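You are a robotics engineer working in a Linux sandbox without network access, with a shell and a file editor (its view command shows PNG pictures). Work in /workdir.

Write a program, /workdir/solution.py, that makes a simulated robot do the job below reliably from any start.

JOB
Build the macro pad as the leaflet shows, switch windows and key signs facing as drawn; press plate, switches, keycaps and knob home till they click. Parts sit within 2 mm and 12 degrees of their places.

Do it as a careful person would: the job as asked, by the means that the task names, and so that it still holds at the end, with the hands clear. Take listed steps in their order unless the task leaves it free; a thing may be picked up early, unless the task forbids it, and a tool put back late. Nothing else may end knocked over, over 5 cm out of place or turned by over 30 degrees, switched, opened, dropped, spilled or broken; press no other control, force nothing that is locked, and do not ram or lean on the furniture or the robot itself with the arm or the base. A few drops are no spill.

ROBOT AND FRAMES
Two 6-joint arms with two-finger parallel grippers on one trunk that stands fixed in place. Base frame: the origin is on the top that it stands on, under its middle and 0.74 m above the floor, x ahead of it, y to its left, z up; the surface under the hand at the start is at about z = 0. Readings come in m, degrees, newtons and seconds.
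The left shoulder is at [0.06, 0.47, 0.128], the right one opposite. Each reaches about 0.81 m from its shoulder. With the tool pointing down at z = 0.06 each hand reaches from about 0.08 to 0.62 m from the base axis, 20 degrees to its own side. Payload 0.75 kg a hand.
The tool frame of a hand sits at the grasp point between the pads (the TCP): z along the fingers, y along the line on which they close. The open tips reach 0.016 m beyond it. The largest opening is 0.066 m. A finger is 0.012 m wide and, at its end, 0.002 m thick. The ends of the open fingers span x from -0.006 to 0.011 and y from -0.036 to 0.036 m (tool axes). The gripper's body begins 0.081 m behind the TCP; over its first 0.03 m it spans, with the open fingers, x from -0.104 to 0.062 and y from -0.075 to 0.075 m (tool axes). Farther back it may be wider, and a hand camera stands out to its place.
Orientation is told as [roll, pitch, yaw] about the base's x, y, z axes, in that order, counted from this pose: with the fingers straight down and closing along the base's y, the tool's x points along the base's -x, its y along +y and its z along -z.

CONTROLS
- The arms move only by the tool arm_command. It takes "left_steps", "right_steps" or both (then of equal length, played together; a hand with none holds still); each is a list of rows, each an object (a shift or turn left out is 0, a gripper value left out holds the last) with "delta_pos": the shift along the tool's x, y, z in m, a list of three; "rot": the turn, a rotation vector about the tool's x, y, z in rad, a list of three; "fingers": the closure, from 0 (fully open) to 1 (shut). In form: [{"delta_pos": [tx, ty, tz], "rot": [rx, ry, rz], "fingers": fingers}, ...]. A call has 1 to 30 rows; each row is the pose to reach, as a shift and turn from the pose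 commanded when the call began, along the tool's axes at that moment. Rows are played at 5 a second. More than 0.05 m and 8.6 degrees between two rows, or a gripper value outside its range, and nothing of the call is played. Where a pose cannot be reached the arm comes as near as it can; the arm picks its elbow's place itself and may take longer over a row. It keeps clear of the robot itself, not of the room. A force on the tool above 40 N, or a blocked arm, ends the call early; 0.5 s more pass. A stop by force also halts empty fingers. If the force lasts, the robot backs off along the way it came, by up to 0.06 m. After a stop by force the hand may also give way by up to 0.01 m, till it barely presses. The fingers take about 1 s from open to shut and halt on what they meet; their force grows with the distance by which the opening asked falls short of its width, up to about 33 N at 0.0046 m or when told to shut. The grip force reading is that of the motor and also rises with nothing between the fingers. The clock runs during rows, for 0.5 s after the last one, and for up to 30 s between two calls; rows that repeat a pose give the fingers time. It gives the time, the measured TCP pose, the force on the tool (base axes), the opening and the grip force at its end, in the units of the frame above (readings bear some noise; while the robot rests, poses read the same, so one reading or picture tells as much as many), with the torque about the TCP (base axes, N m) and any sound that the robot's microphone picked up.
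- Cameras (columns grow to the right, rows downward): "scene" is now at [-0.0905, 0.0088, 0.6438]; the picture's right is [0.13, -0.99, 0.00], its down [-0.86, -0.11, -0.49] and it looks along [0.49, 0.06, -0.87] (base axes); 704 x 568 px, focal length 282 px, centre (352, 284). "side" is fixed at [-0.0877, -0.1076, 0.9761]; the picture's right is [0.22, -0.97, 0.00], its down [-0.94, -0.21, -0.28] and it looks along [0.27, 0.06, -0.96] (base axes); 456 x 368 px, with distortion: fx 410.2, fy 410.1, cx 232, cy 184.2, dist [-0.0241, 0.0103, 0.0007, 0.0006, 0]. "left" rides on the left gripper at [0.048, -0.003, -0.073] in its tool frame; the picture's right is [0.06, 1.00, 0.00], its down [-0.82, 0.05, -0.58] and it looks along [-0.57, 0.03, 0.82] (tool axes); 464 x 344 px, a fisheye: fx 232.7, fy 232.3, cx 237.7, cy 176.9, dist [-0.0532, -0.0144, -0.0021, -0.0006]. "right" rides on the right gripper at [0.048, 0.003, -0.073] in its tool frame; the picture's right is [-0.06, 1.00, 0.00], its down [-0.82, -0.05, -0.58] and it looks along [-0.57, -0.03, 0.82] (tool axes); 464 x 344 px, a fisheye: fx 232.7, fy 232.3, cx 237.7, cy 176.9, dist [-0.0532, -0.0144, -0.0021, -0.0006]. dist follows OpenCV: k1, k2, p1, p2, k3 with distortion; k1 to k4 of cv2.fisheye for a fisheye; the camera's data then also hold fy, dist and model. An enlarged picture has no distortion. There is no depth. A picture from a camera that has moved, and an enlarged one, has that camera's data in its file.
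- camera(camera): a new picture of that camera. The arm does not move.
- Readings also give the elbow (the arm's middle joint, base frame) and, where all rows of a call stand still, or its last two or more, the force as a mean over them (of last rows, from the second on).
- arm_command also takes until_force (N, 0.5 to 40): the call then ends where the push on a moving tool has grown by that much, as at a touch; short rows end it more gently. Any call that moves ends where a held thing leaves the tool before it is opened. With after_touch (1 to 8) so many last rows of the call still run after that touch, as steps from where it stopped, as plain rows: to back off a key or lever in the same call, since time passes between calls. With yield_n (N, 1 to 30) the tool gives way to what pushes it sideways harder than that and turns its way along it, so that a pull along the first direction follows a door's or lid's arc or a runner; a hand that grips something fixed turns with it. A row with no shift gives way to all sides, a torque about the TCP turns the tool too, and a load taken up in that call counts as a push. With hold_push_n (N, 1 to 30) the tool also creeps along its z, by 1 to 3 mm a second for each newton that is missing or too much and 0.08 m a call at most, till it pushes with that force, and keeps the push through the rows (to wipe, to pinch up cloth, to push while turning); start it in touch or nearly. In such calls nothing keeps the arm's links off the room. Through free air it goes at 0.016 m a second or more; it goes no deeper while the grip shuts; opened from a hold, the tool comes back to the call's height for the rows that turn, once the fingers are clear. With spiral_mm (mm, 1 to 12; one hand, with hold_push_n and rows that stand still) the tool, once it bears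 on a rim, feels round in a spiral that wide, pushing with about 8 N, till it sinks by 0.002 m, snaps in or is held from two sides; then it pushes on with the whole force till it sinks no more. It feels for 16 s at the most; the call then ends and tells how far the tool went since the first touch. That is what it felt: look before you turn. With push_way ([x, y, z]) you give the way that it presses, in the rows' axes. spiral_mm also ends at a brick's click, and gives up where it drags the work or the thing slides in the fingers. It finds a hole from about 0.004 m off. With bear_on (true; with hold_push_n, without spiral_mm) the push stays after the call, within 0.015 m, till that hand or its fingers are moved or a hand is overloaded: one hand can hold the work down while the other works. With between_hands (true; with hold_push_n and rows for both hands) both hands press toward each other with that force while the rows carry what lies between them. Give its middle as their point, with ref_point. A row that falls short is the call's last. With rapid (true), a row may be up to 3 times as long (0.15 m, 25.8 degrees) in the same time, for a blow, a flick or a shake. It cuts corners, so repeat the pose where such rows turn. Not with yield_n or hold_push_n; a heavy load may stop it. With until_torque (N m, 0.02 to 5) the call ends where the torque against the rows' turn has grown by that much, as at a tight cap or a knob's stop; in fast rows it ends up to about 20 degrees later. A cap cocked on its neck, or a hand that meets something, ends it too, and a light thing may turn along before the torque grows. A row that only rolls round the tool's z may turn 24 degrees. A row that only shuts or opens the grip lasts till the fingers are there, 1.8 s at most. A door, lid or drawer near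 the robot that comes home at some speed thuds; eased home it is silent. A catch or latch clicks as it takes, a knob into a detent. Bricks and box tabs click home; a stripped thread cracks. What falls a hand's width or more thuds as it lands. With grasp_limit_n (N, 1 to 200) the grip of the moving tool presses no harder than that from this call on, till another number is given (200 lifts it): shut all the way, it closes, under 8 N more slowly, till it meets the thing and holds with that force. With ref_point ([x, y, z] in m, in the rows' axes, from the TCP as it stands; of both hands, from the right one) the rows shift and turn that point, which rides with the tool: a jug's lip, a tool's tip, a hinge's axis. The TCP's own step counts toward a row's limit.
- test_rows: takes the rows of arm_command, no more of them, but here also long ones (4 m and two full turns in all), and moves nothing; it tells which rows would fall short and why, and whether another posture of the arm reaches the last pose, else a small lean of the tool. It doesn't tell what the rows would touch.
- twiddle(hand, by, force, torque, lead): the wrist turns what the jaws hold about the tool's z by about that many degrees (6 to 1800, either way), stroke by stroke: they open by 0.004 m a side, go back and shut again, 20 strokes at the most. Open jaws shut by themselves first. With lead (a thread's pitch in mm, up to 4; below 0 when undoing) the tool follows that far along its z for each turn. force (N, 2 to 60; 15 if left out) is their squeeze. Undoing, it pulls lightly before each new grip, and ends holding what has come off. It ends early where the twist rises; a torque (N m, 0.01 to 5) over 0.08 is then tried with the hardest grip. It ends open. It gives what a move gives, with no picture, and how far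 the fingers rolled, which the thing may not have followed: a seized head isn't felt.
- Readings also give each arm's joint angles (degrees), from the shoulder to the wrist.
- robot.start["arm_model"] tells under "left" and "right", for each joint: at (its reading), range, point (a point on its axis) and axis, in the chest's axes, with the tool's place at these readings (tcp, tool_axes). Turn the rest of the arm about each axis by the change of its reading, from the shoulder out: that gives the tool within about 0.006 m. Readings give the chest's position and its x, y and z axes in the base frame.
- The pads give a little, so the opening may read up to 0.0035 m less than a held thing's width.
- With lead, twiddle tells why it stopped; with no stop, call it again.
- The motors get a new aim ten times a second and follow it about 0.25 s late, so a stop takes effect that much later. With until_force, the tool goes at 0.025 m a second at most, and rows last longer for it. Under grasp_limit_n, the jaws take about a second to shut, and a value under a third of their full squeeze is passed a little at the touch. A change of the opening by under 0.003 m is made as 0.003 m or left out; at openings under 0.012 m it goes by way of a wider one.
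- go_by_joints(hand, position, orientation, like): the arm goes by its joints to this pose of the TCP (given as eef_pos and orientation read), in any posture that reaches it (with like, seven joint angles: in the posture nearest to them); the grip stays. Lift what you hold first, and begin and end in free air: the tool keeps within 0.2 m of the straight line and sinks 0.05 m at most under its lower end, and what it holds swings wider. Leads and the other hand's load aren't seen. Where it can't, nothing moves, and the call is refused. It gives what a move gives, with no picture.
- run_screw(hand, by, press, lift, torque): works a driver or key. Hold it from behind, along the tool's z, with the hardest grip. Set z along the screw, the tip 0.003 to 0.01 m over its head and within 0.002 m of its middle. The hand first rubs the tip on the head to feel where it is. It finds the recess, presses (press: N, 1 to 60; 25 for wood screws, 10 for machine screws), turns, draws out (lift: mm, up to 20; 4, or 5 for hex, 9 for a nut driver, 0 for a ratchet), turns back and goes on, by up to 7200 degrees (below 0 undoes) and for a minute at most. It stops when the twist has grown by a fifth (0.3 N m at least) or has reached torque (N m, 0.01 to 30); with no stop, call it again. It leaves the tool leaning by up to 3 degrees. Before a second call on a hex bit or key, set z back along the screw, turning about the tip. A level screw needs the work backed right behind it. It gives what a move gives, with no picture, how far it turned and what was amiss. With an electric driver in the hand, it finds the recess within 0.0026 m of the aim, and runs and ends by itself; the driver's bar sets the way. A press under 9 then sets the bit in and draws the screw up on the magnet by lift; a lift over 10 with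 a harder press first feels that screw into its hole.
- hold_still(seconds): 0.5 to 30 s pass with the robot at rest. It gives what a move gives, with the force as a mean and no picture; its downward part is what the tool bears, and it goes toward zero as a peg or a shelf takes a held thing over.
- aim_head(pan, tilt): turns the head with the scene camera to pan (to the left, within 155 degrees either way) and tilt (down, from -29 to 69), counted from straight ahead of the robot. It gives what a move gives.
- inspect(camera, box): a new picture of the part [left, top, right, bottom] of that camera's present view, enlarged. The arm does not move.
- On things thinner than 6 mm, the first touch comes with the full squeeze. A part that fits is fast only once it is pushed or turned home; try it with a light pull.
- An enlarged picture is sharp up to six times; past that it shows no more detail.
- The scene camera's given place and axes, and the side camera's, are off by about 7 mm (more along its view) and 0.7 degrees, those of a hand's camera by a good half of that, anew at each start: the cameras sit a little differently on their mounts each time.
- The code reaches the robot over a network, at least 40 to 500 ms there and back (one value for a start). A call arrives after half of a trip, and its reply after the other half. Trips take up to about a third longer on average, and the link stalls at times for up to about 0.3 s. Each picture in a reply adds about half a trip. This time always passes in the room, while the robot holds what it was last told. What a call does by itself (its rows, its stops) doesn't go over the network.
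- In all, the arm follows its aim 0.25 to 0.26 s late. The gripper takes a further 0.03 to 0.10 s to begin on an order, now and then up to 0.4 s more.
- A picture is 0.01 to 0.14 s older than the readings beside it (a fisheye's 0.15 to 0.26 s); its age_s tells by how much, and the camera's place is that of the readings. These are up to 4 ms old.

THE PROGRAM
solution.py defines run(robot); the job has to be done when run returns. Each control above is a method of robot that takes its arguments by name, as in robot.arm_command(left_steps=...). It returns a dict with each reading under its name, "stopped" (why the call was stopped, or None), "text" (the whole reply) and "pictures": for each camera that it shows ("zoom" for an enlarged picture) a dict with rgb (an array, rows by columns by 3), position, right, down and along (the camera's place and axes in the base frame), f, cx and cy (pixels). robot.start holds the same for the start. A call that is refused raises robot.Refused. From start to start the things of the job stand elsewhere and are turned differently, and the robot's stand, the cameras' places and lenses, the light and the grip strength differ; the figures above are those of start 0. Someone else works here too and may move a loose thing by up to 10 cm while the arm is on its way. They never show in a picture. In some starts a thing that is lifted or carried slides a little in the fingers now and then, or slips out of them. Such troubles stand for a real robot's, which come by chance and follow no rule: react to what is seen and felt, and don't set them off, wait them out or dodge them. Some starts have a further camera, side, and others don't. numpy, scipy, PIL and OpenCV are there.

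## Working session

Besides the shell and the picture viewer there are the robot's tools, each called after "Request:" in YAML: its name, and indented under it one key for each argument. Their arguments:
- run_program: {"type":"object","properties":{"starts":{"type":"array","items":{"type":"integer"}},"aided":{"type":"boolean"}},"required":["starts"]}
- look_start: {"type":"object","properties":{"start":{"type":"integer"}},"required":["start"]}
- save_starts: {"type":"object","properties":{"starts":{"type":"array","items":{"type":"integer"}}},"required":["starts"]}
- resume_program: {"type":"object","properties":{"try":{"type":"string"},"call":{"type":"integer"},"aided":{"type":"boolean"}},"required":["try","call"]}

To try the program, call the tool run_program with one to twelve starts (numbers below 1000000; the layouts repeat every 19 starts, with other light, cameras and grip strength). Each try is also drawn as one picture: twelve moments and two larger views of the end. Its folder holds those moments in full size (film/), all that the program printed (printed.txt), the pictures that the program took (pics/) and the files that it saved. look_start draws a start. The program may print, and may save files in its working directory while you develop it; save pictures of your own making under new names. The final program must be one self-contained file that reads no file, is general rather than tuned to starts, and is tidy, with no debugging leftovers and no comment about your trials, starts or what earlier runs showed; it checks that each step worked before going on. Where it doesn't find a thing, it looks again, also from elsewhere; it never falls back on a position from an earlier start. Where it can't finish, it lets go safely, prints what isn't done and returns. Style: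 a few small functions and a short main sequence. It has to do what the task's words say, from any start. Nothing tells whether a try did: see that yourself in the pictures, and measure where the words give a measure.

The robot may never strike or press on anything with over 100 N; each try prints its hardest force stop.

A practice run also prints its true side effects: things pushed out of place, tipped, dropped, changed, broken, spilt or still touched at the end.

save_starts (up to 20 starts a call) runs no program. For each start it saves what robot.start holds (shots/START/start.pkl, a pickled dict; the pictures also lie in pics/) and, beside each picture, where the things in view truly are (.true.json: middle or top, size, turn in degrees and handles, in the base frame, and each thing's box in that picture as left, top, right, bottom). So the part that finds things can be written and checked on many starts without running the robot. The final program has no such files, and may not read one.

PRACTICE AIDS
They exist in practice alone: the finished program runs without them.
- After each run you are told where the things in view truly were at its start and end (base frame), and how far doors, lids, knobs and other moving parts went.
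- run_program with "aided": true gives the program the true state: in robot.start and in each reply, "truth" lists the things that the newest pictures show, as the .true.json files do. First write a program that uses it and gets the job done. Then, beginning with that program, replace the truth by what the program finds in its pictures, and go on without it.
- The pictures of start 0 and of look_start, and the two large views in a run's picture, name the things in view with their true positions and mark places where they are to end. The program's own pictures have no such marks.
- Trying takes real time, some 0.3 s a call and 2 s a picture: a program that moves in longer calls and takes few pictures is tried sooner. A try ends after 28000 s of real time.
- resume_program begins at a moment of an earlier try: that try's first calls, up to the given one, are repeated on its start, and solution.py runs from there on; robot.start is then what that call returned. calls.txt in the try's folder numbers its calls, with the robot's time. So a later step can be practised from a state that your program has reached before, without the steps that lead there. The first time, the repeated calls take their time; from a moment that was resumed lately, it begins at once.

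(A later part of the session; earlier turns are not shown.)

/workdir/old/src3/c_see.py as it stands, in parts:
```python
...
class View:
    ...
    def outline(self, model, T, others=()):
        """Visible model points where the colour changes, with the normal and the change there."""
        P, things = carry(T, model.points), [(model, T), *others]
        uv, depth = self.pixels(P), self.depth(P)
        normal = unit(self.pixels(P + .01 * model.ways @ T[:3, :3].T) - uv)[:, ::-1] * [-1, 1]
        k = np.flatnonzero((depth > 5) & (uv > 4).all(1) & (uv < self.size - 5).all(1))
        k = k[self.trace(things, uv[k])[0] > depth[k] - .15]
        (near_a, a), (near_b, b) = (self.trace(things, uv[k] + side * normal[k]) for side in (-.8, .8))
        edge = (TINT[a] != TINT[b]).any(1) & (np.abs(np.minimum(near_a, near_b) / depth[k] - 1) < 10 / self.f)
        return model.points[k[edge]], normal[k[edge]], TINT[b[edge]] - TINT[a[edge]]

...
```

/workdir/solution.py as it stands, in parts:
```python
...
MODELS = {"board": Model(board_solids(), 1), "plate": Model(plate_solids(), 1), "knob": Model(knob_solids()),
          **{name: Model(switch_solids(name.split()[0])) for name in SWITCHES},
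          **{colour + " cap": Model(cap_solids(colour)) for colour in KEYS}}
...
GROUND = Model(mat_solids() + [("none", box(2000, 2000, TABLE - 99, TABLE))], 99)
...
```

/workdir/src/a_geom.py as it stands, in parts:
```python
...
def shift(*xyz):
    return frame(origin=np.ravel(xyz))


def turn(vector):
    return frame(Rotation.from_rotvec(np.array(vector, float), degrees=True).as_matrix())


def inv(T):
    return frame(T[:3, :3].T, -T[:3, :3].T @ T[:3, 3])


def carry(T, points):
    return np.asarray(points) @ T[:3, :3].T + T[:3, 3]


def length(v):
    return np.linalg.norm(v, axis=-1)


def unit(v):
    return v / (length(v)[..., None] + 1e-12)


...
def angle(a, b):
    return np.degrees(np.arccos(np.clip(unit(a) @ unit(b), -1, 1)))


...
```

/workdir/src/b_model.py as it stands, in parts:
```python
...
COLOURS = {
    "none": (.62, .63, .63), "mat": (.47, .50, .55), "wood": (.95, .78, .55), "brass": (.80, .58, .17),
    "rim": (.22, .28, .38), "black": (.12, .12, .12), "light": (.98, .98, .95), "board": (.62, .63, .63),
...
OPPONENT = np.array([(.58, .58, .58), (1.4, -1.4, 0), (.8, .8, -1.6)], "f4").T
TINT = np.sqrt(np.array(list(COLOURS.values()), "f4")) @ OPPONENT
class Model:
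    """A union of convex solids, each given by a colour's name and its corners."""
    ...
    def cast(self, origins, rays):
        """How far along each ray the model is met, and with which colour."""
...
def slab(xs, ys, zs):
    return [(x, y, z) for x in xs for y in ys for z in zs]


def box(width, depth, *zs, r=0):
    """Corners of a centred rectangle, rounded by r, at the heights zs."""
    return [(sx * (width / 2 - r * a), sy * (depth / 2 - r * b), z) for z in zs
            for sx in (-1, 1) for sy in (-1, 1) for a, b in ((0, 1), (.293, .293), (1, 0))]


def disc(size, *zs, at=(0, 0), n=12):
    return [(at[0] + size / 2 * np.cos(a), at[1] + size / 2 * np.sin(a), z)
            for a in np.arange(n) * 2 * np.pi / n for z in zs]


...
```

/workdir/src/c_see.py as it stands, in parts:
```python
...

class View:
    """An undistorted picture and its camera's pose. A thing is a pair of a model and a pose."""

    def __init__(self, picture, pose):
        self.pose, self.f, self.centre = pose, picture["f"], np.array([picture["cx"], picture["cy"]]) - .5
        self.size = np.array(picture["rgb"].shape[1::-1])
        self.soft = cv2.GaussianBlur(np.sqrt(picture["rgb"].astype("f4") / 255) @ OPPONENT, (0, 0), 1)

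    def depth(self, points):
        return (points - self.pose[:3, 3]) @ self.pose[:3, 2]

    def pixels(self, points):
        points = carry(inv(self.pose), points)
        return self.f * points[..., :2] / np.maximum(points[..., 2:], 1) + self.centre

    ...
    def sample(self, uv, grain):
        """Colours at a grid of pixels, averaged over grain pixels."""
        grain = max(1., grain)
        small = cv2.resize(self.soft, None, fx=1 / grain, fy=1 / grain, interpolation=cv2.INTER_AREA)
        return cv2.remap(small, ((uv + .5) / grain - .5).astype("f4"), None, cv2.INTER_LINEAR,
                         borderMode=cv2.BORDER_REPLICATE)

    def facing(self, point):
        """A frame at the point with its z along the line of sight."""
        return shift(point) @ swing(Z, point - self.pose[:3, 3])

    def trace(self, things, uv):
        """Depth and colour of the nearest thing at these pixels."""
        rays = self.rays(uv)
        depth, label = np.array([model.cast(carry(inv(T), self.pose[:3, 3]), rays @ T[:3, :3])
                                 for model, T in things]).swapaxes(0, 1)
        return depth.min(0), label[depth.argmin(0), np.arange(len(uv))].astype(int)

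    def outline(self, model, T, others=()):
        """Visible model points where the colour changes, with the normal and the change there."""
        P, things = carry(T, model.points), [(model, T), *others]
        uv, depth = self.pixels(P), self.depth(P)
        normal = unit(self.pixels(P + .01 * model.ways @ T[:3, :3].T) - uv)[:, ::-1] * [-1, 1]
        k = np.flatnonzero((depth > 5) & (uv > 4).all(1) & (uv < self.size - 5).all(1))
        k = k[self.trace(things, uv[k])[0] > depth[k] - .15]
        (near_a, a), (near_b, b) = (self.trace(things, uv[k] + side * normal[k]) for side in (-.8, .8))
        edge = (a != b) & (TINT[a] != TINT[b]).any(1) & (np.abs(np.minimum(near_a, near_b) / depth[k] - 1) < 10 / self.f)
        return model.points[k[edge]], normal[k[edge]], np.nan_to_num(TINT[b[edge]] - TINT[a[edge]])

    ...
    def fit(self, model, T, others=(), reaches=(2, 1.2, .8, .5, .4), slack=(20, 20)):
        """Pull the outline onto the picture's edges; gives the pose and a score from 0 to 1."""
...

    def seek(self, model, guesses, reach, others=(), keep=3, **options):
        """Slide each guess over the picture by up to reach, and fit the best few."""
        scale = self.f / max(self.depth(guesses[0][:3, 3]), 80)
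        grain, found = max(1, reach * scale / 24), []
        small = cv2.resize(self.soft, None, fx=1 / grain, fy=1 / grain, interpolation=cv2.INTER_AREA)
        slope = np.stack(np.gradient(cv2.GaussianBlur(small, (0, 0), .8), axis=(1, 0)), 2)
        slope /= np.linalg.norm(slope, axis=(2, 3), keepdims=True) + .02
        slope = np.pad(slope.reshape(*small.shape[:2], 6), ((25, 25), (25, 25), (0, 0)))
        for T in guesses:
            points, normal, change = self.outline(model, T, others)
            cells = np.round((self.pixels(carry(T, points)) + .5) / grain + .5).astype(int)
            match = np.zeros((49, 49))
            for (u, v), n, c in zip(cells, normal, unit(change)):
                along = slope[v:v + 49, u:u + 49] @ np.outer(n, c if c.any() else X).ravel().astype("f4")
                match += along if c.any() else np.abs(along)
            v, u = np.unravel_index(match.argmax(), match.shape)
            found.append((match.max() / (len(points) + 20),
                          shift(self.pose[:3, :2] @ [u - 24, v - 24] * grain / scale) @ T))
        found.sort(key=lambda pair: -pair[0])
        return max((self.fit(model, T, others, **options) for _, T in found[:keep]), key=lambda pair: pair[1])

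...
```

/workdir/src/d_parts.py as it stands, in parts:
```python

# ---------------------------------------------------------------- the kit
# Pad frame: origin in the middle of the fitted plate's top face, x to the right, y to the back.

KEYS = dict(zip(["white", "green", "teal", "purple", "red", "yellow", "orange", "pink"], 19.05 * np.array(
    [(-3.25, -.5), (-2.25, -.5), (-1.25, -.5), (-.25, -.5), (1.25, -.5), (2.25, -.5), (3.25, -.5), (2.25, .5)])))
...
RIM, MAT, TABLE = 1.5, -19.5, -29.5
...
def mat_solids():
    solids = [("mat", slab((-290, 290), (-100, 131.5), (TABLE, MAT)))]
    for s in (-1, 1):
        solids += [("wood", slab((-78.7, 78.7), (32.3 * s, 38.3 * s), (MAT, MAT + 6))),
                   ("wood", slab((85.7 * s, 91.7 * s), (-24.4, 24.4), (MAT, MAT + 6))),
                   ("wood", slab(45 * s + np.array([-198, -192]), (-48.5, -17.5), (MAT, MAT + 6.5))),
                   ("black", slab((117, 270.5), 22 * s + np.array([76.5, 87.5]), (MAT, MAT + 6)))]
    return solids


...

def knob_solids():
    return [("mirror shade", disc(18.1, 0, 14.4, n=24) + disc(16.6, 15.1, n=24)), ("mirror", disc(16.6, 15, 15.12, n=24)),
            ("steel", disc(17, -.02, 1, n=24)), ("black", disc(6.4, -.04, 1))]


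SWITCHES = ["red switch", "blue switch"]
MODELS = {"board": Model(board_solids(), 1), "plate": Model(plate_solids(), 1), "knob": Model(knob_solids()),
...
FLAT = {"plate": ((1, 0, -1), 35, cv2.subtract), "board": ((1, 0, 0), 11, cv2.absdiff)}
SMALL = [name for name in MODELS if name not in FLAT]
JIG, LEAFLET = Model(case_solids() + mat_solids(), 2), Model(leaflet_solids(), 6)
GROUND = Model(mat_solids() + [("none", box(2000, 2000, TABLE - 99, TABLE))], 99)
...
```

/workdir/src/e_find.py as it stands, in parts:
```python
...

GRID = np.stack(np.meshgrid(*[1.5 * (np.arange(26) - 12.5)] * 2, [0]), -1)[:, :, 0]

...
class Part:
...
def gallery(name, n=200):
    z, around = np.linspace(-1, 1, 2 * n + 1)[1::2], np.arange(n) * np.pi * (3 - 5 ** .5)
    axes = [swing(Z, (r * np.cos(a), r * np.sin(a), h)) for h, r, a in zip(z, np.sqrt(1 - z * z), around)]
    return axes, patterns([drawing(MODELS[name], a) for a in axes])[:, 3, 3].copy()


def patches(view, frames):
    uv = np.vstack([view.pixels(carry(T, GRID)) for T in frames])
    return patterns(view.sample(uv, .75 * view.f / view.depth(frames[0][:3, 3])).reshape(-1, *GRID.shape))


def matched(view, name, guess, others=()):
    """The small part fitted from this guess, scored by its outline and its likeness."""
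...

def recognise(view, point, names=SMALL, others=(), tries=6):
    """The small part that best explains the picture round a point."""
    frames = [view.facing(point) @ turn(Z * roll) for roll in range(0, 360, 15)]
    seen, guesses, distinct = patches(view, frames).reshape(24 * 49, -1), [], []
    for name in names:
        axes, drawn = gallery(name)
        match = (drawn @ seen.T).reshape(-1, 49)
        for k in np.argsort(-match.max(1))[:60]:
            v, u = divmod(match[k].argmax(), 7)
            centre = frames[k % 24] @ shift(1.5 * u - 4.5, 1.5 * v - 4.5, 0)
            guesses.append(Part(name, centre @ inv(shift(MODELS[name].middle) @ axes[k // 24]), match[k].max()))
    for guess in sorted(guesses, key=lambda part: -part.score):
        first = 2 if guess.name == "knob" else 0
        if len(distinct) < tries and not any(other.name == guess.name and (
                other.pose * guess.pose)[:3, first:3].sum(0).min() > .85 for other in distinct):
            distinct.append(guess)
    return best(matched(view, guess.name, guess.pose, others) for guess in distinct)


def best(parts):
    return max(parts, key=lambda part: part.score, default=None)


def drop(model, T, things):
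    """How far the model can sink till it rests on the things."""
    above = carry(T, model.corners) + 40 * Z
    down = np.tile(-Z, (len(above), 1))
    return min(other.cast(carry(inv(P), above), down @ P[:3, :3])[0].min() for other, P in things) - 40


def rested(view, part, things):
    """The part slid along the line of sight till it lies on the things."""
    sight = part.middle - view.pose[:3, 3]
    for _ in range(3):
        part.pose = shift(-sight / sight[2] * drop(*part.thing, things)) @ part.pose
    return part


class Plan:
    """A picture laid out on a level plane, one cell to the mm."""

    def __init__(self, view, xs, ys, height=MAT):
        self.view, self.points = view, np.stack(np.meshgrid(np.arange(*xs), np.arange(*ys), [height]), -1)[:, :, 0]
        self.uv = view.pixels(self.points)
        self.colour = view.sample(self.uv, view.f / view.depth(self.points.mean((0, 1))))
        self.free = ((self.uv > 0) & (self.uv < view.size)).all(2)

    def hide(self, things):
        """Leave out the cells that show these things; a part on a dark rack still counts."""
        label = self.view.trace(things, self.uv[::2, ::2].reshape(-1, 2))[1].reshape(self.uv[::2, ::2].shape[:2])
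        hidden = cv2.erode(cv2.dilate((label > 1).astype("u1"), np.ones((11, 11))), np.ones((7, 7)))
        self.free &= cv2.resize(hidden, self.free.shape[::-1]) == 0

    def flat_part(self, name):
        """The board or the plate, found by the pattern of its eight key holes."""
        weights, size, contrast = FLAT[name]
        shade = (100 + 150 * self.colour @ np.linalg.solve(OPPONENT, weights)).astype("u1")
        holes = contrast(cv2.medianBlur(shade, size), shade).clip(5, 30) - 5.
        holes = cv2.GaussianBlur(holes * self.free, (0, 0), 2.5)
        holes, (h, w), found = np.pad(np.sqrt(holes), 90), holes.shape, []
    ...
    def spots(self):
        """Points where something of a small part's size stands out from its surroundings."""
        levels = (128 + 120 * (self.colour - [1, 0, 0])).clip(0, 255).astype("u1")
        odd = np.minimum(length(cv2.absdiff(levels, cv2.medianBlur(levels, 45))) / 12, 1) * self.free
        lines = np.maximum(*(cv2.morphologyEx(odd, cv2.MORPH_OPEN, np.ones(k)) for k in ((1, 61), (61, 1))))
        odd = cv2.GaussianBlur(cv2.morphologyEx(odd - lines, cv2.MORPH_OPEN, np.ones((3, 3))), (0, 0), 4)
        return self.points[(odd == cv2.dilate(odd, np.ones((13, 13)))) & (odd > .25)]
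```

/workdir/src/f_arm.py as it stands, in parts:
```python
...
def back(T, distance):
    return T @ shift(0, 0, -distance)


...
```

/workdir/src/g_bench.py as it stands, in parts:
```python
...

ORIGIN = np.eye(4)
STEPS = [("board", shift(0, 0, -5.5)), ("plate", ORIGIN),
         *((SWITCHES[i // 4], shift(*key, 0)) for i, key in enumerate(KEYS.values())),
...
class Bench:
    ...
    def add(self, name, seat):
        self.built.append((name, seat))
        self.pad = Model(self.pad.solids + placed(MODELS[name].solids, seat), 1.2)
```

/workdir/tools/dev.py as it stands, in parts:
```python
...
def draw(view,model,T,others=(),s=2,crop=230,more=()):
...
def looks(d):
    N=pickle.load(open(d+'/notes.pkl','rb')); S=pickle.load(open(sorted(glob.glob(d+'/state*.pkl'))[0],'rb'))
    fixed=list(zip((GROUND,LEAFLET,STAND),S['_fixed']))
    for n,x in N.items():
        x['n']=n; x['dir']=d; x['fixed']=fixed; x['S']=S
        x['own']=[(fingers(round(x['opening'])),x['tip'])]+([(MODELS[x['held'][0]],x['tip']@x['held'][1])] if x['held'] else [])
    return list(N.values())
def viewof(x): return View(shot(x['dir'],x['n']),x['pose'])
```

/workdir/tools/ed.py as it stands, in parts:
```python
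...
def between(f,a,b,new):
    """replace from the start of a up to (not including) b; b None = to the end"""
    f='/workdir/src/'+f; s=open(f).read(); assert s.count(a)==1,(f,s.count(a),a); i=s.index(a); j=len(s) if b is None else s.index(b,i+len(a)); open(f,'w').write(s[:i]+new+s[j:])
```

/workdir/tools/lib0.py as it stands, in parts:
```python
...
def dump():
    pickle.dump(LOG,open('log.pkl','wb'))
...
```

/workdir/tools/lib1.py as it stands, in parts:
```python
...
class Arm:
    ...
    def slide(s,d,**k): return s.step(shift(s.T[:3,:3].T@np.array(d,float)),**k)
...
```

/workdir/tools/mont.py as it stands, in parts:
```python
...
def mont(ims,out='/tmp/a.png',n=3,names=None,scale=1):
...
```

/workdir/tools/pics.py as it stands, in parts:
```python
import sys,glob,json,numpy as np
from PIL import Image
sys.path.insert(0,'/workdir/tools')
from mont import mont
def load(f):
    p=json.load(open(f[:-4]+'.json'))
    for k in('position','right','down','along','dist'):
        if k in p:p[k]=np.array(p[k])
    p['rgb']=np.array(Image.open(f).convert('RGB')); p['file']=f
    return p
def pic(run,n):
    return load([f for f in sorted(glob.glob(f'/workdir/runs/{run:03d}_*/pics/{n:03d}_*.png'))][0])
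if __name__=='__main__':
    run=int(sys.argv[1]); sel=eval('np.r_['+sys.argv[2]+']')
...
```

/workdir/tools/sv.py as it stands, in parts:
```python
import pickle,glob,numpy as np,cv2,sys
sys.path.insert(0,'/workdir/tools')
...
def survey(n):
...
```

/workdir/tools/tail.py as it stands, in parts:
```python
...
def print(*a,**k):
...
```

```bash
cd /workdir; python3 - <<'E'
import sys; sys.path.insert(0,'tools'); from ed import *
sub('c_see.py','edge = (a != b) & (TINT','edge = (TINT')
between('c_see.py','    def seek(',None,'''    def slide(self, model, guesses, reach, others=()):
        """Slide each guess over the picture by up to reach; gives poses and their matches, the best first."""
        scale = self.f / max(self.depth(guesses[0][:3, 3]), 80)
        grain, found = max(1, reach * scale / 24), []
        small = cv2.resize(self.soft, None, fx=1 / grain, fy=1 / grain, interpolation=cv2.INTER_AREA)
        slope = np.stack(np.gradient(cv2.GaussianBlur(small, (0, 0), .8), axis=(1, 0)), 2)
        size = np.linalg.norm(slope, axis=(2, 3))[..., None]
        cues = np.dstack([slope.reshape(*size.shape[:2], 6) / (size + .02),
                          unsigned(slope[..., 0]) / (size ** 2 + 2 * np.median(size) ** 2 + 1e-9)])
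        cues = np.pad(cues, ((25, 25), (25, 25), (0, 0)))
        for T in guesses:
            points, normal, change = self.outline(model, T, others)
            cells = np.round((self.pixels(carry(T, points)) + .5) / grain + .5).astype(int)
            wanted = np.c_[normal.repeat(3, 1) * np.tile(unit(change), 2), unsigned(normal) * ~change.any(1)[:, None]]
            match = sum((cues[v:v + 49, u:u + 49] @ w for (u, v), w in zip(cells, wanted.astype("f4"))), np.zeros((49, 49)))
            v, u = np.unravel_index(match.argmax(), match.shape)
            found.append((shift(self.pose[:3, :2] @ [u - 24, v - 24] * grain / scale) @ T, match.max() / (len(points) + 20)))
        return sorted(found, key=lambda pair: -pair[1])

    def seek(self, model, guesses, reach, others=(), keep=3, **options):
        """Fit the few guesses that match best after sliding, and keep the best fit."""
        return max((self.fit(model, T, others, **options) for T, _ in self.slide(model, guesses, reach, others)[:keep]),
                   key=lambda pair: pair[1])
''')
sub('c_see.py','''class View:''','''def unsigned(v):
    """Vectors in the plane with their angles doubled, so that opposite ones are equal."""
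    return np.stack([v[..., 0] ** 2 - v[..., 1] ** 2, 2 * v[..., 0] * v[..., 1]], -1)


class View:''')
E
cat > /tmp/k.py <<'E'
exec(open('tools/dev.py').read())
G=[(GROUND,ORIGIN)]; n=int(sys.argv[1])
MODELS['knob']=Model([("mirror shade", disc(18.1, 0, 14.4, n=n) + disc(16.6, 15.1, n=n)), ("mirror", disc(16.6, 15, 15.12, n=24)),("steel", disc(17, -.02, 1, n=n)), ("black", disc(6.4, -.04, 1))])
RESTS=[np.eye(4), turn(180 * X), *(turn(Z * a) @ turn(90 * X) for a in range(0, 360, 15))]
def knob_at(view,point,others,M):
    found=[]
    g=[rested(view,Part('knob',shift(point)@r@shift(-M.middle),0),G).pose for r in RESTS]
    for gs in (g[:1],g[1:2],g[2:]):
        T,s=view.slide(M,gs,12,others)[0]
        T=rested(view,Part('knob',T,0),G).pose
        found.append(view.slide(M,[T],5,others)[0])
    return found
ims=[];nm=[];D=[]; rng=np.random.default_rng(0)
for d in sorted(glob.glob('runs/024_*')):
    A=looks(d); K=[x for x in A if x.get('target',[0])[0]=='knob']; out=[]
    for x in K[-6:]:
        v=viewof(x); t0=time.time(); p=x['target'][1].copy()
        if d[-2:]=='44': p=np.array([157,150.5,-20.5])
        F=knob_at(v,p,x['own'],MODELS['knob']); T,s=max(F,key=lambda f:f[1])
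        out.append(np.array([f[1] for f in F]))
        if d[-2:]=='44': print(carry(T,MODELS['knob'].middle),T[:3,2])
        ims.append(cv2.resize(draw(v,MODELS['knob'],T,x['own'],s=1,crop=int(v.f/v.depth(T[:3,3])*16)),(200,200),interpolation=cv2.INTER_AREA)); nm.append(f"{d[-2:]} {x['n']} {s:.2f}")
    print(d[-2:],*out)
    O=[x for x in A if x.get('target',['knob'])[0]!='knob'][::3]
    print('  on parts',np.array([max(f[1] for f in knob_at(viewof(x),x['target'][1],x['own'],MODELS['knob'])) for x in O]),'  beside  ',np.array([max(f[1] for f in knob_at(viewof(x),x['target'][1]+x['pose'][:3,0]*35,x['own'],MODELS['knob'])) for x in O]))
mont(ims[12:24],n=6,names=nm[12:24],scale=1)
E
OMP_NUM_THREADS=1 python3 /tmp/k.py 16
```

```text
40 [0.51 0.43 0.34] [0.51 0.43 0.25] [0.5  0.42 0.34] [0.49 0.44 0.27] [0.53 0.44 0.38] [0.53 0.43 0.3 ]
  on parts [0.29 0.31 0.27 0.47 0.38]   beside   [0.14 0.12 0.18 0.28 0.16]
42 [0.45 0.49 0.27] [0.42 0.46 0.21] [0.46 0.44 0.22] [0.49 0.44 0.2 ] [0.43 0.46 0.3 ] [0.4  0.43 0.27]
  on parts [0.16 0.17 0.18 0.25 0.17 0.23]   beside   [0.13 0.12 0.2  0.12 0.16 0.24]
43 [0.41 0.44 0.28] [0.43 0.46 0.26] [0.35 0.41 0.28] [0.38 0.41 0.26] [0.51 0.4  0.34] [0.53 0.42 0.3 ]
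  on parts [0.23 0.2  0.31 0.41 0.29 0.22]   beside   [0.23 0.14 0.19 0.13 0.11 0.18]
[155.91 151.7  -20.25] [-0.26  0.97  0.  ]
[155.57 151.83 -20.33] [-0.26  0.97  0.  ]
[158.61 153.02 -18.07] [-0.26  0.97  0.  ]
[159.33 153.86 -20.33] [-0.26  0.97  0.  ]
[156.17 151.5  -20.45] [-0.26  0.97  0.  ]
[156.03 151.17 -20.21] [-0.26  0.97  0.  ]
44 [0.25 0.26 0.39] [0.24 0.26 0.37] [0.22 0.22 0.5 ] [0.27 0.26 0.53] [0.29 0.35 0.45] [0.27 0.33 0.42]
  on parts [0.2  0.32 0.32 0.39 0.24 0.3 ]   beside   [0.09 0.14 0.24 0.14 0.15 0.29]
47 [0.47 0.45 0.3 ] [0.41 0.43 0.29] [0.41 0.34 0.18] [0.4  0.38 0.18] [0.46 0.44 0.31] [0.41 0.43 0.26]
  on parts [0.27 0.34 0.26 0.31 0.26 0.31]   beside   [0.2  0.23 0.25 0.16 0.15 0.33]
50 [0.53 0.43 0.37] [0.55 0.44 0.29] [0.43 0.38 0.33] [0.43 0.42 0.26] [0.45 0.41 0.3 ] [0.44 0.38 0.25]
  on parts [0.19 0.33 0.32 0.25 0.3 ]   beside   [0.18 0.18 0.3  0.19 0.13]
```

```bash
cd /workdir; python3 - <<'E'
import sys; sys.path.insert(0,'tools'); from ed import *
between('d_parts.py','def knob_solids','SWITCHES =','''def knob_solids():
    return [("mirror shade", disc(18.1, 0, 14.4, n=16) + disc(16.6, 15.1, n=16)), ("mirror", disc(16.6, 15, 15.12, n=24))]


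''')
sub('d_parts.py','''JIG, LEAFLET =''','''BORE = Model([("black", disc(6.4, 0, .01))], .25)
JIG, LEAFLET =''')
sub('d_parts.py','''# ---------------------------------------------------------------- the kit
# Pad frame: origin in the middle of the fitted plate's top face, x to the right, y to the back.
''','''# ---------------------------------------------------------------- the kit
# Pad frame: origin in the middle of the fitted plate's top face, x to the right, y to the back.

ORIGIN = np.eye(4)''')
between('e_find.py','def recognise(',None,'''def best(parts):
    return max(parts, key=lambda part: part.score, default=None)


def heights(points, things):
    """The height of the topmost thing under or over each point."""
    above, down = np.c_[points[:, :2], np.full(len(points), 99)], np.tile(-Z, (len(points), 1))
    return 99 - np.min([model.cast(carry(inv(T), above), down @ T[:3, :3])[0] for model, T in things], 0)


def drop(model, T, ground):
    """How far the model can sink till it rests on the ground."""
    corners = carry(T, model.corners)
    return (corners[:, 2] - heights(corners, ground)).min()


def rested(view, model, T, ground):
    """The pose slid along the line of sight till the model lies on the ground."""
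    sight = carry(T, model.middle) - view.pose[:3, 3]
    for _ in range(3):
        T = shift(-sight / sight[2] * drop(model, T, ground)) @ T
    return T


def knob_at(view, point, ground, others=()):
    """The knob, standing or lying near a point. It is a mirror, so only the run of its edges tells."""
    model = MODELS["knob"]
    centred = shift(-model.middle)
    guesses = [shift(point) @ rest @ centred for rest in (ORIGIN, *(turn(Z * a) @ turn(90 * X) for a in range(0, 180, 10)))]
    for reach in (12, 5):
        found = view.slide(model, [rested(view, model, T, ground) for T in guesses], reach, others)
        guesses = [T for T, _ in found[:2]]
    T, score = found[0]
    far, near = sorted((T, T @ inv(centred) @ turn(180 * X) @ centred), key=lambda T: T[:3, 2] @ (T - view.pose)[:3, 3])
    return Part("knob", near if view.slide(BORE, [near], 2, others)[0][1] > .45 else far, 1.1 * score)


def likenesses(view, point, names):
    """Guesses at the small part round a point, from a gallery of its looks."""
    frames = [view.facing(point) @ turn(Z * roll) for roll in range(0, 360, 15)]
    seen = patches(view, frames).reshape(24 * 49, -1)
    for name in set(names) - {"knob"}:
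        axes, drawn = gallery(name)
        match = (drawn @ seen.T).reshape(-1, 49)
        for k in np.argsort(-match.max(1))[:60]:
            v, u = divmod(match[k].argmax(), 7)
            centre = frames[k % 24] @ shift(1.5 * u - 4.5, 1.5 * v - 4.5, 0)
            yield Part(name, centre @ inv(shift(MODELS[name].middle) @ axes[k // 24]), match[k].max())


def recognise(view, point, names, ground, others=()):
    """The small part that best explains the picture round a point."""
    distinct = []
    for guess in sorted(likenesses(view, point, names), key=lambda part: -part.score):
        if len(distinct) < 6 and not any(other.name == guess.name and (
                other.pose * guess.pose)[:3, :3].sum(0).min() > .85 for other in distinct):
            distinct.append(guess)
    found = [matched(view, guess.name, guess.pose, others) for guess in distinct]
    return best(found + ([knob_at(view, point, ground, others)] if "knob" in names else []))


class Plan:
    """A picture laid out on a level plane, one cell to the mm."""

    def __init__(self, view, xs, ys, height=MAT):
        self.view, self.points = view, np.stack(np.meshgrid(np.arange(*xs), np.arange(*ys), [height]), -1)[:, :, 0]
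        self.uv = view.pixels(self.points)
        self.colour = view.sample(self.uv, view.f / view.depth(self.points.mean((0, 1))))
        self.free = ((self.uv > 0) & (self.uv < view.size)).all(2)

    def hide(self, things):
        """Leave out the cells that show these things."""
        label = self.view.trace(things, self.uv[::2, ::2].reshape(-1, 2))[1].reshape(self.uv[::2, ::2].shape[:2])
        hidden = cv2.erode(cv2.dilate((label > 2).astype("u1"), np.ones((9, 9))), np.ones((7, 7)))
        self.free &= cv2.resize(hidden, self.free.shape[::-1]) == 0

    def flat_part(self, name):
        """The board or the plate, found by the pattern of its eight key holes."""
        weights, size, contrast = FLAT[name]
        shade = (100 + 150 * self.colour @ np.linalg.solve(OPPONENT, weights)).astype("u1")
        holes = contrast(cv2.medianBlur(shade, size), shade).clip(5, 30) - 5.
        holes = cv2.GaussianBlur(holes * self.free, (0, 0), 2.5)
        holes, (h, w), found = np.pad(np.sqrt(holes), 90), holes.shape, []
        for yaw, stretch in product(range(0, 360, 3), np.arange(.88, 1.13, .04)):
            cells = (np.add(list(KEYS.values()), [[(0, 2)], [(9.5, 2)]]) * [stretch, 1]) @ turn(-yaw * Z)[:2, :2]
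            on, between = (sum(holes[v:v + h:2, u:u + w:2] for u, v in row) for row in (cells + 90.5).astype(int))
            k = np.unravel_index((on - between).argmax(), on.shape)
            found.append((on[k] - between[k], yaw, self.points[::2, ::2][k]))
        _, yaw, point = max(found, key=lambda triple: triple[0])
        guesses = [shift(point) @ turn(Z * (yaw + c)) @ turn((a, b, 0))
                   for a in (-10, 0, 10) for b in (-12, -6, 0, 6, 12) for c in range(-6, 7, 2)]
        return Part(name, *self.view.seek(MODELS[name], guesses, 6, keep=6, reaches=(3, 2, 1.5, 1, 1), slack=(8, 8)))

    def small_parts(self, names, ground, others=(), most=60):
        """What lies at the spots that stand out from their surroundings, the clearest spot first."""
        levels = (128 + 120 * (self.colour - [1, 0, 0])).clip(0, 255).astype("u1")
        odd = np.minimum(length(cv2.absdiff(levels, cv2.medianBlur(levels, 45))) / 12, 1)
        lines = np.maximum(*(cv2.morphologyEx(odd, cv2.MORPH_OPEN, np.ones(k)) for k in ((1, 61), (61, 1))))
        odd, found = cv2.morphologyEx(odd - lines, cv2.MORPH_OPEN, np.ones((3, 3))).astype("f4"), []
        while len(found) < most and (spots := cv2.GaussianBlur(odd * self.free, (0, 0), 5)).max() > .2:
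            point = self.points[np.unravel_index(spots.argmax(), spots.shape)]
            found.append(part := recognise(self.view, point, names, ground, others))
            self.free &= length(self.points - point) > 8
            if part.score > SURE:
                self.hide([part.thing])
        return found
''')
sub('e_find.py','''GRID = np''','''SURE = .45
GRID = np''')
sub('b_model.py','''    "none": (.62, .63, .63), "mat": (.47, .50, .55), "wood"''','''    "none": (.62, .63, .63), "mat": (.47, .50, .55), "rack": (.12, .12, .12), "wood"''')
sub('d_parts.py','''("black", slab((117, 270.5)''','''("rack", slab((117, 270.5)''')
sub('g_bench.py','ORIGIN = np.eye(4)\n','')
E
cat > /tmp/h.py <<'E'
exec(open('tools/dev.py').read())
G=[(GROUND,ORIGIN)]
def distinct(parts):
    K=[]
    for r in sorted(parts,key=lambda p:-p.score):
        if all(length(r.middle-k.middle)>11 for k in K): K.append(r)
    return K
for d in sys.argv[1:]:
    d='runs/024_start'+d; A=[x for x in looks(d) if 'target' in x]; base=A[0]['fixed'][2][1]; flats=[(MODELS[p['name']],p['pose']) for p in A[0]['S']['_loose'] if p['name'] in FLAT]
    good={}; tt=[]
    for x in A:
        v=viewof(x); p=x['target'][1]
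        if v.f/v.depth(p)>6: continue
        t0=time.time(); P=Plan(v,p[0]+np.array([-60,60]),p[1]+np.array([-60,60]),p[2]); P.hide(x['fixed']+[(JIG,ORIGIN)]+flats+x['own'])
        R=distinct([recognise(v,p,SMALL,G,x['own'])]+P.small_parts(SMALL,G,x['own'],8)); tt.append(time.time()-t0)
        out=[]; used=set()
        for t in x['truth']:
            name=t['name'].replace('pad ','').replace('keycap','cap')
            if name not in SMALL: continue
            q=carry(base,1000*np.array(t['centre'])); uv=v.pixels(q)
            if length(q-p)>60 or (uv<0).any() or (uv>v.size).any(): continue
            dd=[length(k.middle-q) for k in R]; i=np.argmin(dd); k=R[i]; tl=angle(k.pose[:3,2],Z)
            if dd[i]<14: used.add(i)
            if dd[i]>7 or k.name!=name or abs(tl-t['tilt'])>8 or k.score<.5: out.append(f"[{'*' if length(q-p)<12 else ''}{name} t{t['tilt']} at {length(q-p):.0f}: {k.name} d{dd[i]:.0f} t{tl:.0f} s{k.score:.2f}]")
            elif length(q-p)<12: good.setdefault(name,[]).append(round(k.score*100))
        rest=[k for i,k in enumerate(R) if i not in used and k.score>.33]
        for k in rest:
            if k.name in('knob','pink cap','orange cap') and length(k.middle-p)<14 and k.name==x['target'][0]: good.setdefault(k.name,[]).append(round(k.score*100))
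            else: out.append(f'({k.name} {k.score:.2f} at {length(k.middle-p):.0f})')
        if out: print(d[-2:],x['n'],*out)
    print(d[-2:],'%.1fs'%np.mean(tt),good,flush=True)
E
(OMP_NUM_THREADS=1 python3 /tmp/h.py 40 42 43 > /tmp/h1.txt 2>&1 &  OMP_NUM_THREADS=1 python3 /tmp/h.py 44 47 50 > /tmp/h2.txt 2>&1; wait); cat /tmp/h1.txt /tmp/h2.txt
```

```text
40 45 (knob 0.52 at 62)
40 50 (red switch 0.65 at 61) (knob 0.56 at 66)
40 55 (knob 0.50 at 70) (blue switch 0.40 at 68) (knob 0.36 at 56)
40 58 (knob 0.52 at 70) (blue switch 0.46 at 67)
40 61 (knob 0.53 at 70) (blue switch 0.47 at 67) (knob 0.38 at 57)
40 67 (knob 0.45 at 66) (knob 0.42 at 83)
40 73 (knob 0.75 at 73) (knob 0.46 at 73)
40 78 (orange cap 0.59 at 68)
40 88 (blue switch 0.53 at 70) (knob 0.41 at 58)
40 100 (knob 0.63 at 69) (knob 0.34 at 59)
40 106 [red switch t123 at 24: knob d13 t0 s0.42] (white cap 0.41 at 62) (red switch 0.35 at 60)
40 112 (knob 0.53 at 68) (knob 0.44 at 61) (knob 0.34 at 67)
40 118 (knob 0.42 at 60) (knob 0.40 at 39)
40 123 (knob 0.48 at 68) (knob 0.46 at 76) (knob 0.43 at 59)
40 127 [*teal cap t0 at 10: teal cap d8 t1 s0.73] (knob 0.42 at 65) (knob 0.38 at 75)
40 3.4s {'pink cap': [70], 'blue switch': [59, 56, 50, 66], 'knob': [57, 55, 58], 'red switch': [81, 54, 81], 'purple cap': [80], 'orange cap': [86], 'green cap': [83], 'yellow cap': [84], 'red cap': [79]}
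42 39 (white cap 0.35 at 8)
42 43 (white cap 0.38 at 64)
42 47 (knob 0.41 at 56) (knob 0.35 at 6)
42 52 (knob 0.48 at 60)
42 57 (orange cap 0.44 at 71)
42 62 (red switch 0.58 at 62) (knob 0.36 at 89)
42 69 (knob 0.48 at 75) (knob 0.46 at 55)
42 76 (red switch 0.48 at 62)
42 82 (knob 0.38 at 68)
42 87 [*yellow cap t0 at 6: yellow cap d10 t3 s0.87] (knob 0.45 at 71)
42 92 (knob 0.37 at 65) (knob 0.36 at 64)
42 97 [*red switch t0 at 8: red switch d7 t3 s0.74] (white cap 0.36 at 63) (knob 0.36 at 62) (white cap 0.36 at 47) (knob 0.35 at 57)
42 102 [*red switch t73 at 7: red switch d8 t73 s0.83] (red switch 0.36 at 68)
42 108 [blue switch t31 at 22: blue switch d7 t31 s0.72] (knob 0.34 at 64)
42 117 (white cap 0.51 at 76) (red switch 0.43 at 65) (knob 0.34 at 61)
42 122 [blue switch t123 at 31: knob d17 t90 s0.25]
42 127 [*teal cap t0 at 6: teal cap d7 t1 s0.82] [purple cap t0 at 45: purple cap d7 t1 s0.75] (green cap 0.51 at 75) (blue switch 0.34 at 63)
42 131 (knob 0.40 at 58)
42 3.3s {'red switch': [79, 54], 'pink cap': [61], 'knob': [51, 51, 48], 'orange cap': [80], 'blue switch': [61, 54], 'green cap': [77], 'purple cap': [84], 'red cap': [84]}
43 45 (knob 0.39 at 38) (white cap 0.36 at 32)
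43 54 (knob 0.45 at 67) (white cap 0.34 at 41)
43 57 (knob 0.45 at 66) (knob 0.37 at 73)
43 64 (blue switch 0.58 at 67) (knob 0.44 at 65) (knob 0.41 at 64)
43 71 [red switch t0 at 59: knob d8 t90 s0.39] [*blue switch t123 at 8: blue switch d9 t122 s0.84] (knob 0.65 at 69) (knob 0.39 at 65) (white cap 0.37 at 66)
43 77 [*red switch t0 at 8: knob d3 t90 s0.22] [blue switch t123 at 59: blue switch d9 t123 s0.77] (red switch 0.76 at 3) (knob 0.52 at 68) (knob 0.40 at 67) (knob 0.38 at 49)
43 82 (knob 0.35 at 57)
43 88 [*red switch t0 at 8: red switch d7 t0 s0.39] [red switch t0 at 42: red switch d7 t2 s0.48] (blue switch 0.66 at 67) (blue switch 0.52 at 67)
43 94 [red switch t0 at 37: red switch d6 t46 s0.32] [*red switch t0 at 8: red switch d8 t3 s0.40] [blue switch t0 at 42: blue switch d8 t1 s0.42] (knob 0.70 at 90)
43 100 (pink cap 0.56 at 60) (knob 0.38 at 76) (knob 0.34 at 67)
43 106 [red switch t0 at 28: knob d7 t90 s0.38] [*blue switch t0 at 7: knob d4 t90 s0.31] (red switch 0.66 at 63) (red switch 0.53 at 33) (red switch 0.49 at 63) (knob 0.35 at 71)
43 111 (knob 0.37 at 58)
43 115 (orange cap 0.81 at 60) (knob 0.50 at 56) (knob 0.34 at 52)
43 120 [*blue switch t105 at 8: blue switch d8 t104 s0.55] (white cap 0.35 at 54)
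43 125 [*red switch t0 at 7: red switch d7 t1 s0.47] [blue switch t0 at 55: knob d6 t90 s0.43] (knob 0.70 at 92)
43 129 [*green cap t38 at 6: green cap d7 t41 s0.72]
43 134 [*red cap t0 at 7: red cap d7 t0 s0.81] (knob 0.41 at 55) (knob 0.34 at 44)
43 139 [*teal cap t0 at 7: teal cap d9 t1 s0.80]
43 3.4s {'knob': [45, 38, 56], 'yellow cap': [86], 'orange cap': [88], 'white cap': [59], 'pink cap': [76]}
44 40 (knob 0.49 at 63)
44 45 (knob 0.42 at 67)
44 49 [*yellow cap t0 at 1: yellow cap d9 t1 s0.85] (pink cap 0.70 at 52)
44 53 [yellow cap t0 at 55: yellow cap d8 t1 s0.80]
44 58 [*red switch t31 at 10: knob d8 t90 s0.23] (red switch 0.63 at 2) (knob 0.41 at 64)
44 63 [*purple cap t0 at 1: knob d7 t0 s0.22] (purple cap 0.73 at 9) (orange cap 0.58 at 73) (knob 0.42 at 69)
44 68 [*blue switch t0 at 7: blue switch d11 t1 s0.51] [blue switch t0 at 59: blue switch d12 t1 s0.66] (knob 0.67 at 64) (white cap 0.51 at 74) (knob 0.45 at 72) (knob 0.41 at 61)
44 74 [blue switch t0 at 45: blue switch d10 t2 s0.56] [*blue switch t0 at 10: blue switch d11 t2 s0.54] (knob 0.42 at 68) (knob 0.34 at 84)
44 79 [green cap t0 at 49: knob d9 t90 s0.32] (knob 0.45 at 68)
44 83 [*red switch t0 at 7: red switch d12 t3 s0.46] [blue switch t0 at 52: knob d23 t90 s0.29] (blue switch 0.58 at 68)
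44 89 [blue switch t0 at 60: knob d9 t90 s0.41] (white cap 0.33 at 61)
44 95 [*green cap t0 at 5: green cap d11 t1 s0.76] (orange cap 0.81 at 42) (knob 0.65 at 81) (white cap 0.57 at 71)
44 101 (knob 0.36 at 66)
44 108 (knob 0.48 at 72) (knob 0.38 at 67) (knob 0.36 at 54)
44 115 (knob 0.38 at 66)
44 121 [red switch t0 at 39: red switch d12 t14 s0.41] [blue switch t0 at 12: blue switch d14 t3 s0.39] [blue switch t0 at 55: blue switch d12 t2 s0.72] (red switch 0.52 at 66)
44 124 [*blue switch t0 at 9: blue switch d12 t2 s0.66] (knob 0.48 at 72) (knob 0.46 at 77)
44 129 [red switch t0 at 52: knob d13 t90 s0.34] [red switch t105 at 18: red switch d13 t104 s0.80] (knob 0.60 at 74) (knob 0.36 at 52)
44 135 [*white cap t0 at 6: knob d7 t90 s0.18] (white cap 0.58 at 13)
44 140 [*red cap t0 at 12: red cap d12 t1 s0.83] (knob 0.36 at 16)
44 144 [*teal cap t0 at 10: teal cap d12 t2 s0.85] (knob 0.34 at 36)
44 3.4s {'pink cap': [68], 'orange cap': [85], 'knob': [54, 47, 55, 43]}
47 45 (knob 0.43 at 68) (knob 0.38 at 20) (knob 0.35 at 60) (knob 0.34 at 27) (knob 0.33 at 50)
47 49 (knob 0.34 at 59)
47 53 (knob 0.33 at 58)
47 58 [blue switch t0 at 15: knob d14 t90 s0.16] (blue switch 0.72 at 3) (white cap 0.34 at 42)
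47 63 (knob 0.36 at 71) (green cap 0.35 at 57)
47 68 [blue switch t0 at 14: blue switch d15 t2 s0.68] (blue switch 0.68 at 2) (red switch 0.42 at 57) (knob 0.41 at 72)
47 73 [red switch t90 at 57: red switch d15 t89 s0.45] [blue switch t0 at 14: blue switch d16 t2 s0.61] [blue switch t0 at 58: red switch d20 t89 s0.45] (blue switch 0.61 at 3) (red switch 0.45 at 44) (knob 0.44 at 36) (knob 0.42 at 58) (knob 0.38 at 35) (blue switch 0.33 at 69)
47 79 [blue switch t0 at 38: blue switch d13 t1 s0.44] (red switch 0.74 at 84) (red switch 0.71 at 60) (knob 0.53 at 85)
47 86 [blue switch t0 at 38: red switch d35 t90 s0.58] (red switch 0.58 at 70) (red switch 0.47 at 61)
47 93 [blue switch t0 at 38: blue switch d13 t1 s0.48] (red switch 0.70 at 60) (red switch 0.64 at 84)
47 99 [red switch t90 at 35: red switch d14 t90 s0.53] [blue switch t0 at 46: knob d10 t180 s0.38] [blue switch t0 at 14: knob d11 t0 s0.18] [purple cap t0 at 52: purple cap d14 t1 s0.71] (purple cap 0.71 at 51) (blue switch 0.54 at 2) (knob 0.33 at 35)
47 104 [red switch t123 at 14: knob d7 t0 s0.53] [red switch t0 at 60: knob d8 t90 s0.39]
47 110 [white cap t0 at 13: white cap d15 t20 s0.41] (yellow cap 0.82 at 59) (orange cap 0.73 at 92) (white cap 0.41 at 4)
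47 115 [blue switch t0 at 47: blue switch d12 t2 s0.52] [green cap t0 at 59: green cap d12 t0 s0.83] [purple cap t0 at 13: purple cap d12 t1 s0.71] (knob 0.45 at 56)
47 119 [white cap t0 at 54: knob d10 t90 s0.49] [green cap t0 at 52: green cap d12 t2 s0.85] [yellow cap t0 at 13: yellow cap d13 t1 s0.83] (purple cap 0.69 at 69)
47 123 [green cap t0 at 13: green cap d14 t1 s0.76] [purple cap t0 at 40: purple cap d14 t1 s0.76] [yellow cap t0 at 40: yellow cap d14 t1 s0.86] (knob 0.47 at 53)
47 128 (knob 0.60 at 95) (knob 0.48 at 61)
47 133 [teal cap t0 at 13: knob d6 t90 s0.34] [red cap t35 at 56: red cap d15 t39 s0.67] (teal cap 0.75 at 6) (red cap 0.67 at 41)
47 138 [red switch t0 at 14: knob d2 t90 s0.40]
47 143 [teal cap t0 at 30: teal cap d13 t2 s0.74] [red cap t35 at 14: red cap d14 t37 s0.68] (knob 0.41 at 59)
47 3.4s {'pink cap': [56], 'knob': [53, 45, 51], 'orange cap': [85]}
50 45 [purple cap t0 at 12: knob d8 t90 s0.18] (purple cap 0.67 at 2)
50 50 [red switch t123 at 13: red switch d11 t122 s0.74] (blue switch 0.60 at 59) (knob 0.47 at 68)
50 60 [*red switch t0 at 12: knob d11 t90 s0.19] (red switch 0.61 at 2) (knob 0.42 at 64)
50 64 [red switch t123 at 52: red switch d11 t122 s0.67] [*blue switch t0 at 11: blue switch d12 t1 s0.72] (knob 0.39 at 87)
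50 69 [green cap t0 at 13: green cap d13 t1 s0.74] (white cap 0.38 at 31)
50 73 [blue switch t0 at 47: blue switch d13 t2 s0.77] [blue switch t0 at 12: blue switch d12 t2 s0.65] (knob 0.53 at 79) (knob 0.36 at 64)
50 79 [*red switch t0 at 11: red switch d13 t2 s0.65] [blue switch t0 at 54: blue switch d13 t3 s0.50] (knob 0.57 at 91) (knob 0.52 at 67) (knob 0.48 at 74)
50 84 [blue switch t0 at 12: blue switch d14 t1 s0.55] [blue switch t0 at 27: blue switch d12 t12 s0.41] (red switch 0.64 at 61) (knob 0.33 at 56)
50 89 [white cap t0 at 13: knob d13 t90 s0.57] (knob 0.52 at 73) (knob 0.36 at 96) (yellow cap 0.34 at 72)
50 100 (white cap 0.38 at 36)
50 107 (knob 0.36 at 61)
50 110 (knob 0.49 at 64) (knob 0.37 at 70)
50 116 [yellow cap t0 at 14: yellow cap d12 t2 s0.87] (knob 0.41 at 74) (knob 0.36 at 69)
50 120 [red cap t37 at 14: red cap d10 t39 s0.76] (teal cap 0.66 at 65) (knob 0.47 at 65)
50 125 [blue switch t0 at 13: knob d2 t90 s0.27] (blue switch 0.51 at 3) (knob 0.33 at 42)
50 131 [*red switch t123 at 11: red switch d11 t155 s0.63] (knob 0.41 at 39)
50 137 [teal cap t0 at 14: teal cap d10 t1 s0.89] (red cap 0.46 at 64)
50 3.4s {'pink cap': [73], 'orange cap': [83], 'knob': [60, 47, 49]}
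```

```bash
cd /workdir; cat >> tools/dev.py <<'E'
def true_parts(x,truth=None):
    """truth in the pad frame; needs the plate still on its rests in the first note"""
    if 'padT' not in x['S']:
        N=pickle.load(open(x['dir']+'/notes.pkl','rb'))
        c=np.array([t for y in N.values() for t in y['truth'] if 'plate' in t['name']][0]['centre'])*1000-[60,195,0]
        x['S']['padT']=shift(c[0],c[1],29.5)@turn(-90*Z)
    return [(t['name'].replace('pad ','').replace('keycap','cap'),carry(inv(x['S']['padT']),1000*np.array(t['centre'])),t['tilt']) for t in truth or x['truth']]
def crop(v,p,mm=20,size=160):
    im=(255*np.clip(v.soft@np.linalg.inv(OPPONENT),0,1)**1.6).astype('u1'); r=int(mm*v.f/v.depth(p)); c=v.pixels(p).astype(int).clip(0,v.size)
    return cv2.resize(cv2.copyMakeBorder(im,r,r,r,r,0)[c[1]:c[1]+2*r,c[0]:c[0]+2*r],(size,size),interpolation=cv2.INTER_CUBIC)
E
cat > /tmp/h.py <<'E'
exec(open('tools/dev.py').read())
G=[(GROUND,ORIGIN)]; R=[]
for d in sys.argv[2:]:
    d='runs/024_start'+d; A=[x for x in looks(d) if 'target' in x]
    for x in A:
        v=viewof(x); p=x['target'][1]
        if v.f/v.depth(p)>6: continue
        for name,q,tilt in true_parts(x):
            if name not in SMALL or length(q-p)>45: continue
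            uv=v.pixels(q+np.array(box(24,24,-8,8)))
            if (uv<0).any() or (uv>v.size).any(): continue
            if np.isfinite(v.trace(x['own'],uv)[0]).any(): continue
            k=recognise(v,q+[2,2,0],SMALL,G,x['own']); T,s=v.fit(k.model,k.pose,x['own'],reaches=(.4,))
            R.append((d,x['n'],name,q,tilt,k.name,k.pose,k.score,s))
pickle.dump(R,open(sys.argv[1],'wb'))
E
cat > /tmp/h2.py <<'E'
exec(open('tools/dev.py').read())
R=pickle.load(open('/tmp/h1.pkl','rb'))+pickle.load(open('/tmp/h2.pkl','rb')); L={d:{x['n']:x for x in looks(d)} for d in {r[0] for r in R}}
from collections import defaultdict
S=defaultdict(list); bad=[]; err=[]
for d,n,name,q,tilt,kn,T,sc,s in R:
    k=Part(kn,T,sc); ok=kn==name and abs(angle(T[:3,2],Z)-tilt)<8 and length(k.middle-q)<8
    if ok: S[name.split()[1] if 'white' not in name else 'white',tilt>0].append(sc); err.append(k.middle-q)
    if not ok or sc<.5: bad.append((d,n,name,q,tilt,k,s))
for k,v in S.items(): print(k,len(v),np.percentile(v,[0,10,50,90]))
print(np.mean(err,0),np.std(err,0),len(bad),'of',len(R))
ims=[];nm=[]
for d,n,name,q,tilt,k,s in bad[:24]:
    v=viewof(L[d][n]); ims.append(np.hstack([crop(v,k.middle,17,130),cv2.resize(draw(v,k.model,k.pose,s=2,crop=int(34*v.f/v.depth(q))),(130,130),interpolation=cv2.INTER_AREA)])); nm.append(f'{d[-2:]}.{n} t{tilt} {k.name[:3]} {angle(k.pose[:3,2],Z):.0f} {k.score:.2f} o{s:.2f}')
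mont(ims,n=6,names=nm)
E
cat > /tmp/h.sh <<'E'
cd /workdir; export OMP_NUM_THREADS=1; python3 /tmp/h.py /tmp/h1.pkl 40 42 43 & python3 /tmp/h.py /tmp/h2.pkl 44 47 50; wait; python3 /tmp/h2.py
E
bash /tmp/h.sh
```

```text
('switch', False) 33 [0.39 0.43 0.55 0.76]
('cap', False) 29 [0.68 0.74 0.82 0.86]
('switch', True) 14 [0.42 0.51 0.59 0.79]
('white', False) 2 [0.51 0.53 0.6  0.67]
('cap', True) 4 [0.67 0.67 0.7  0.75]
[ 0.12 -0.36  0.36] [1.27 2.24 2.11] 21 of 92
```

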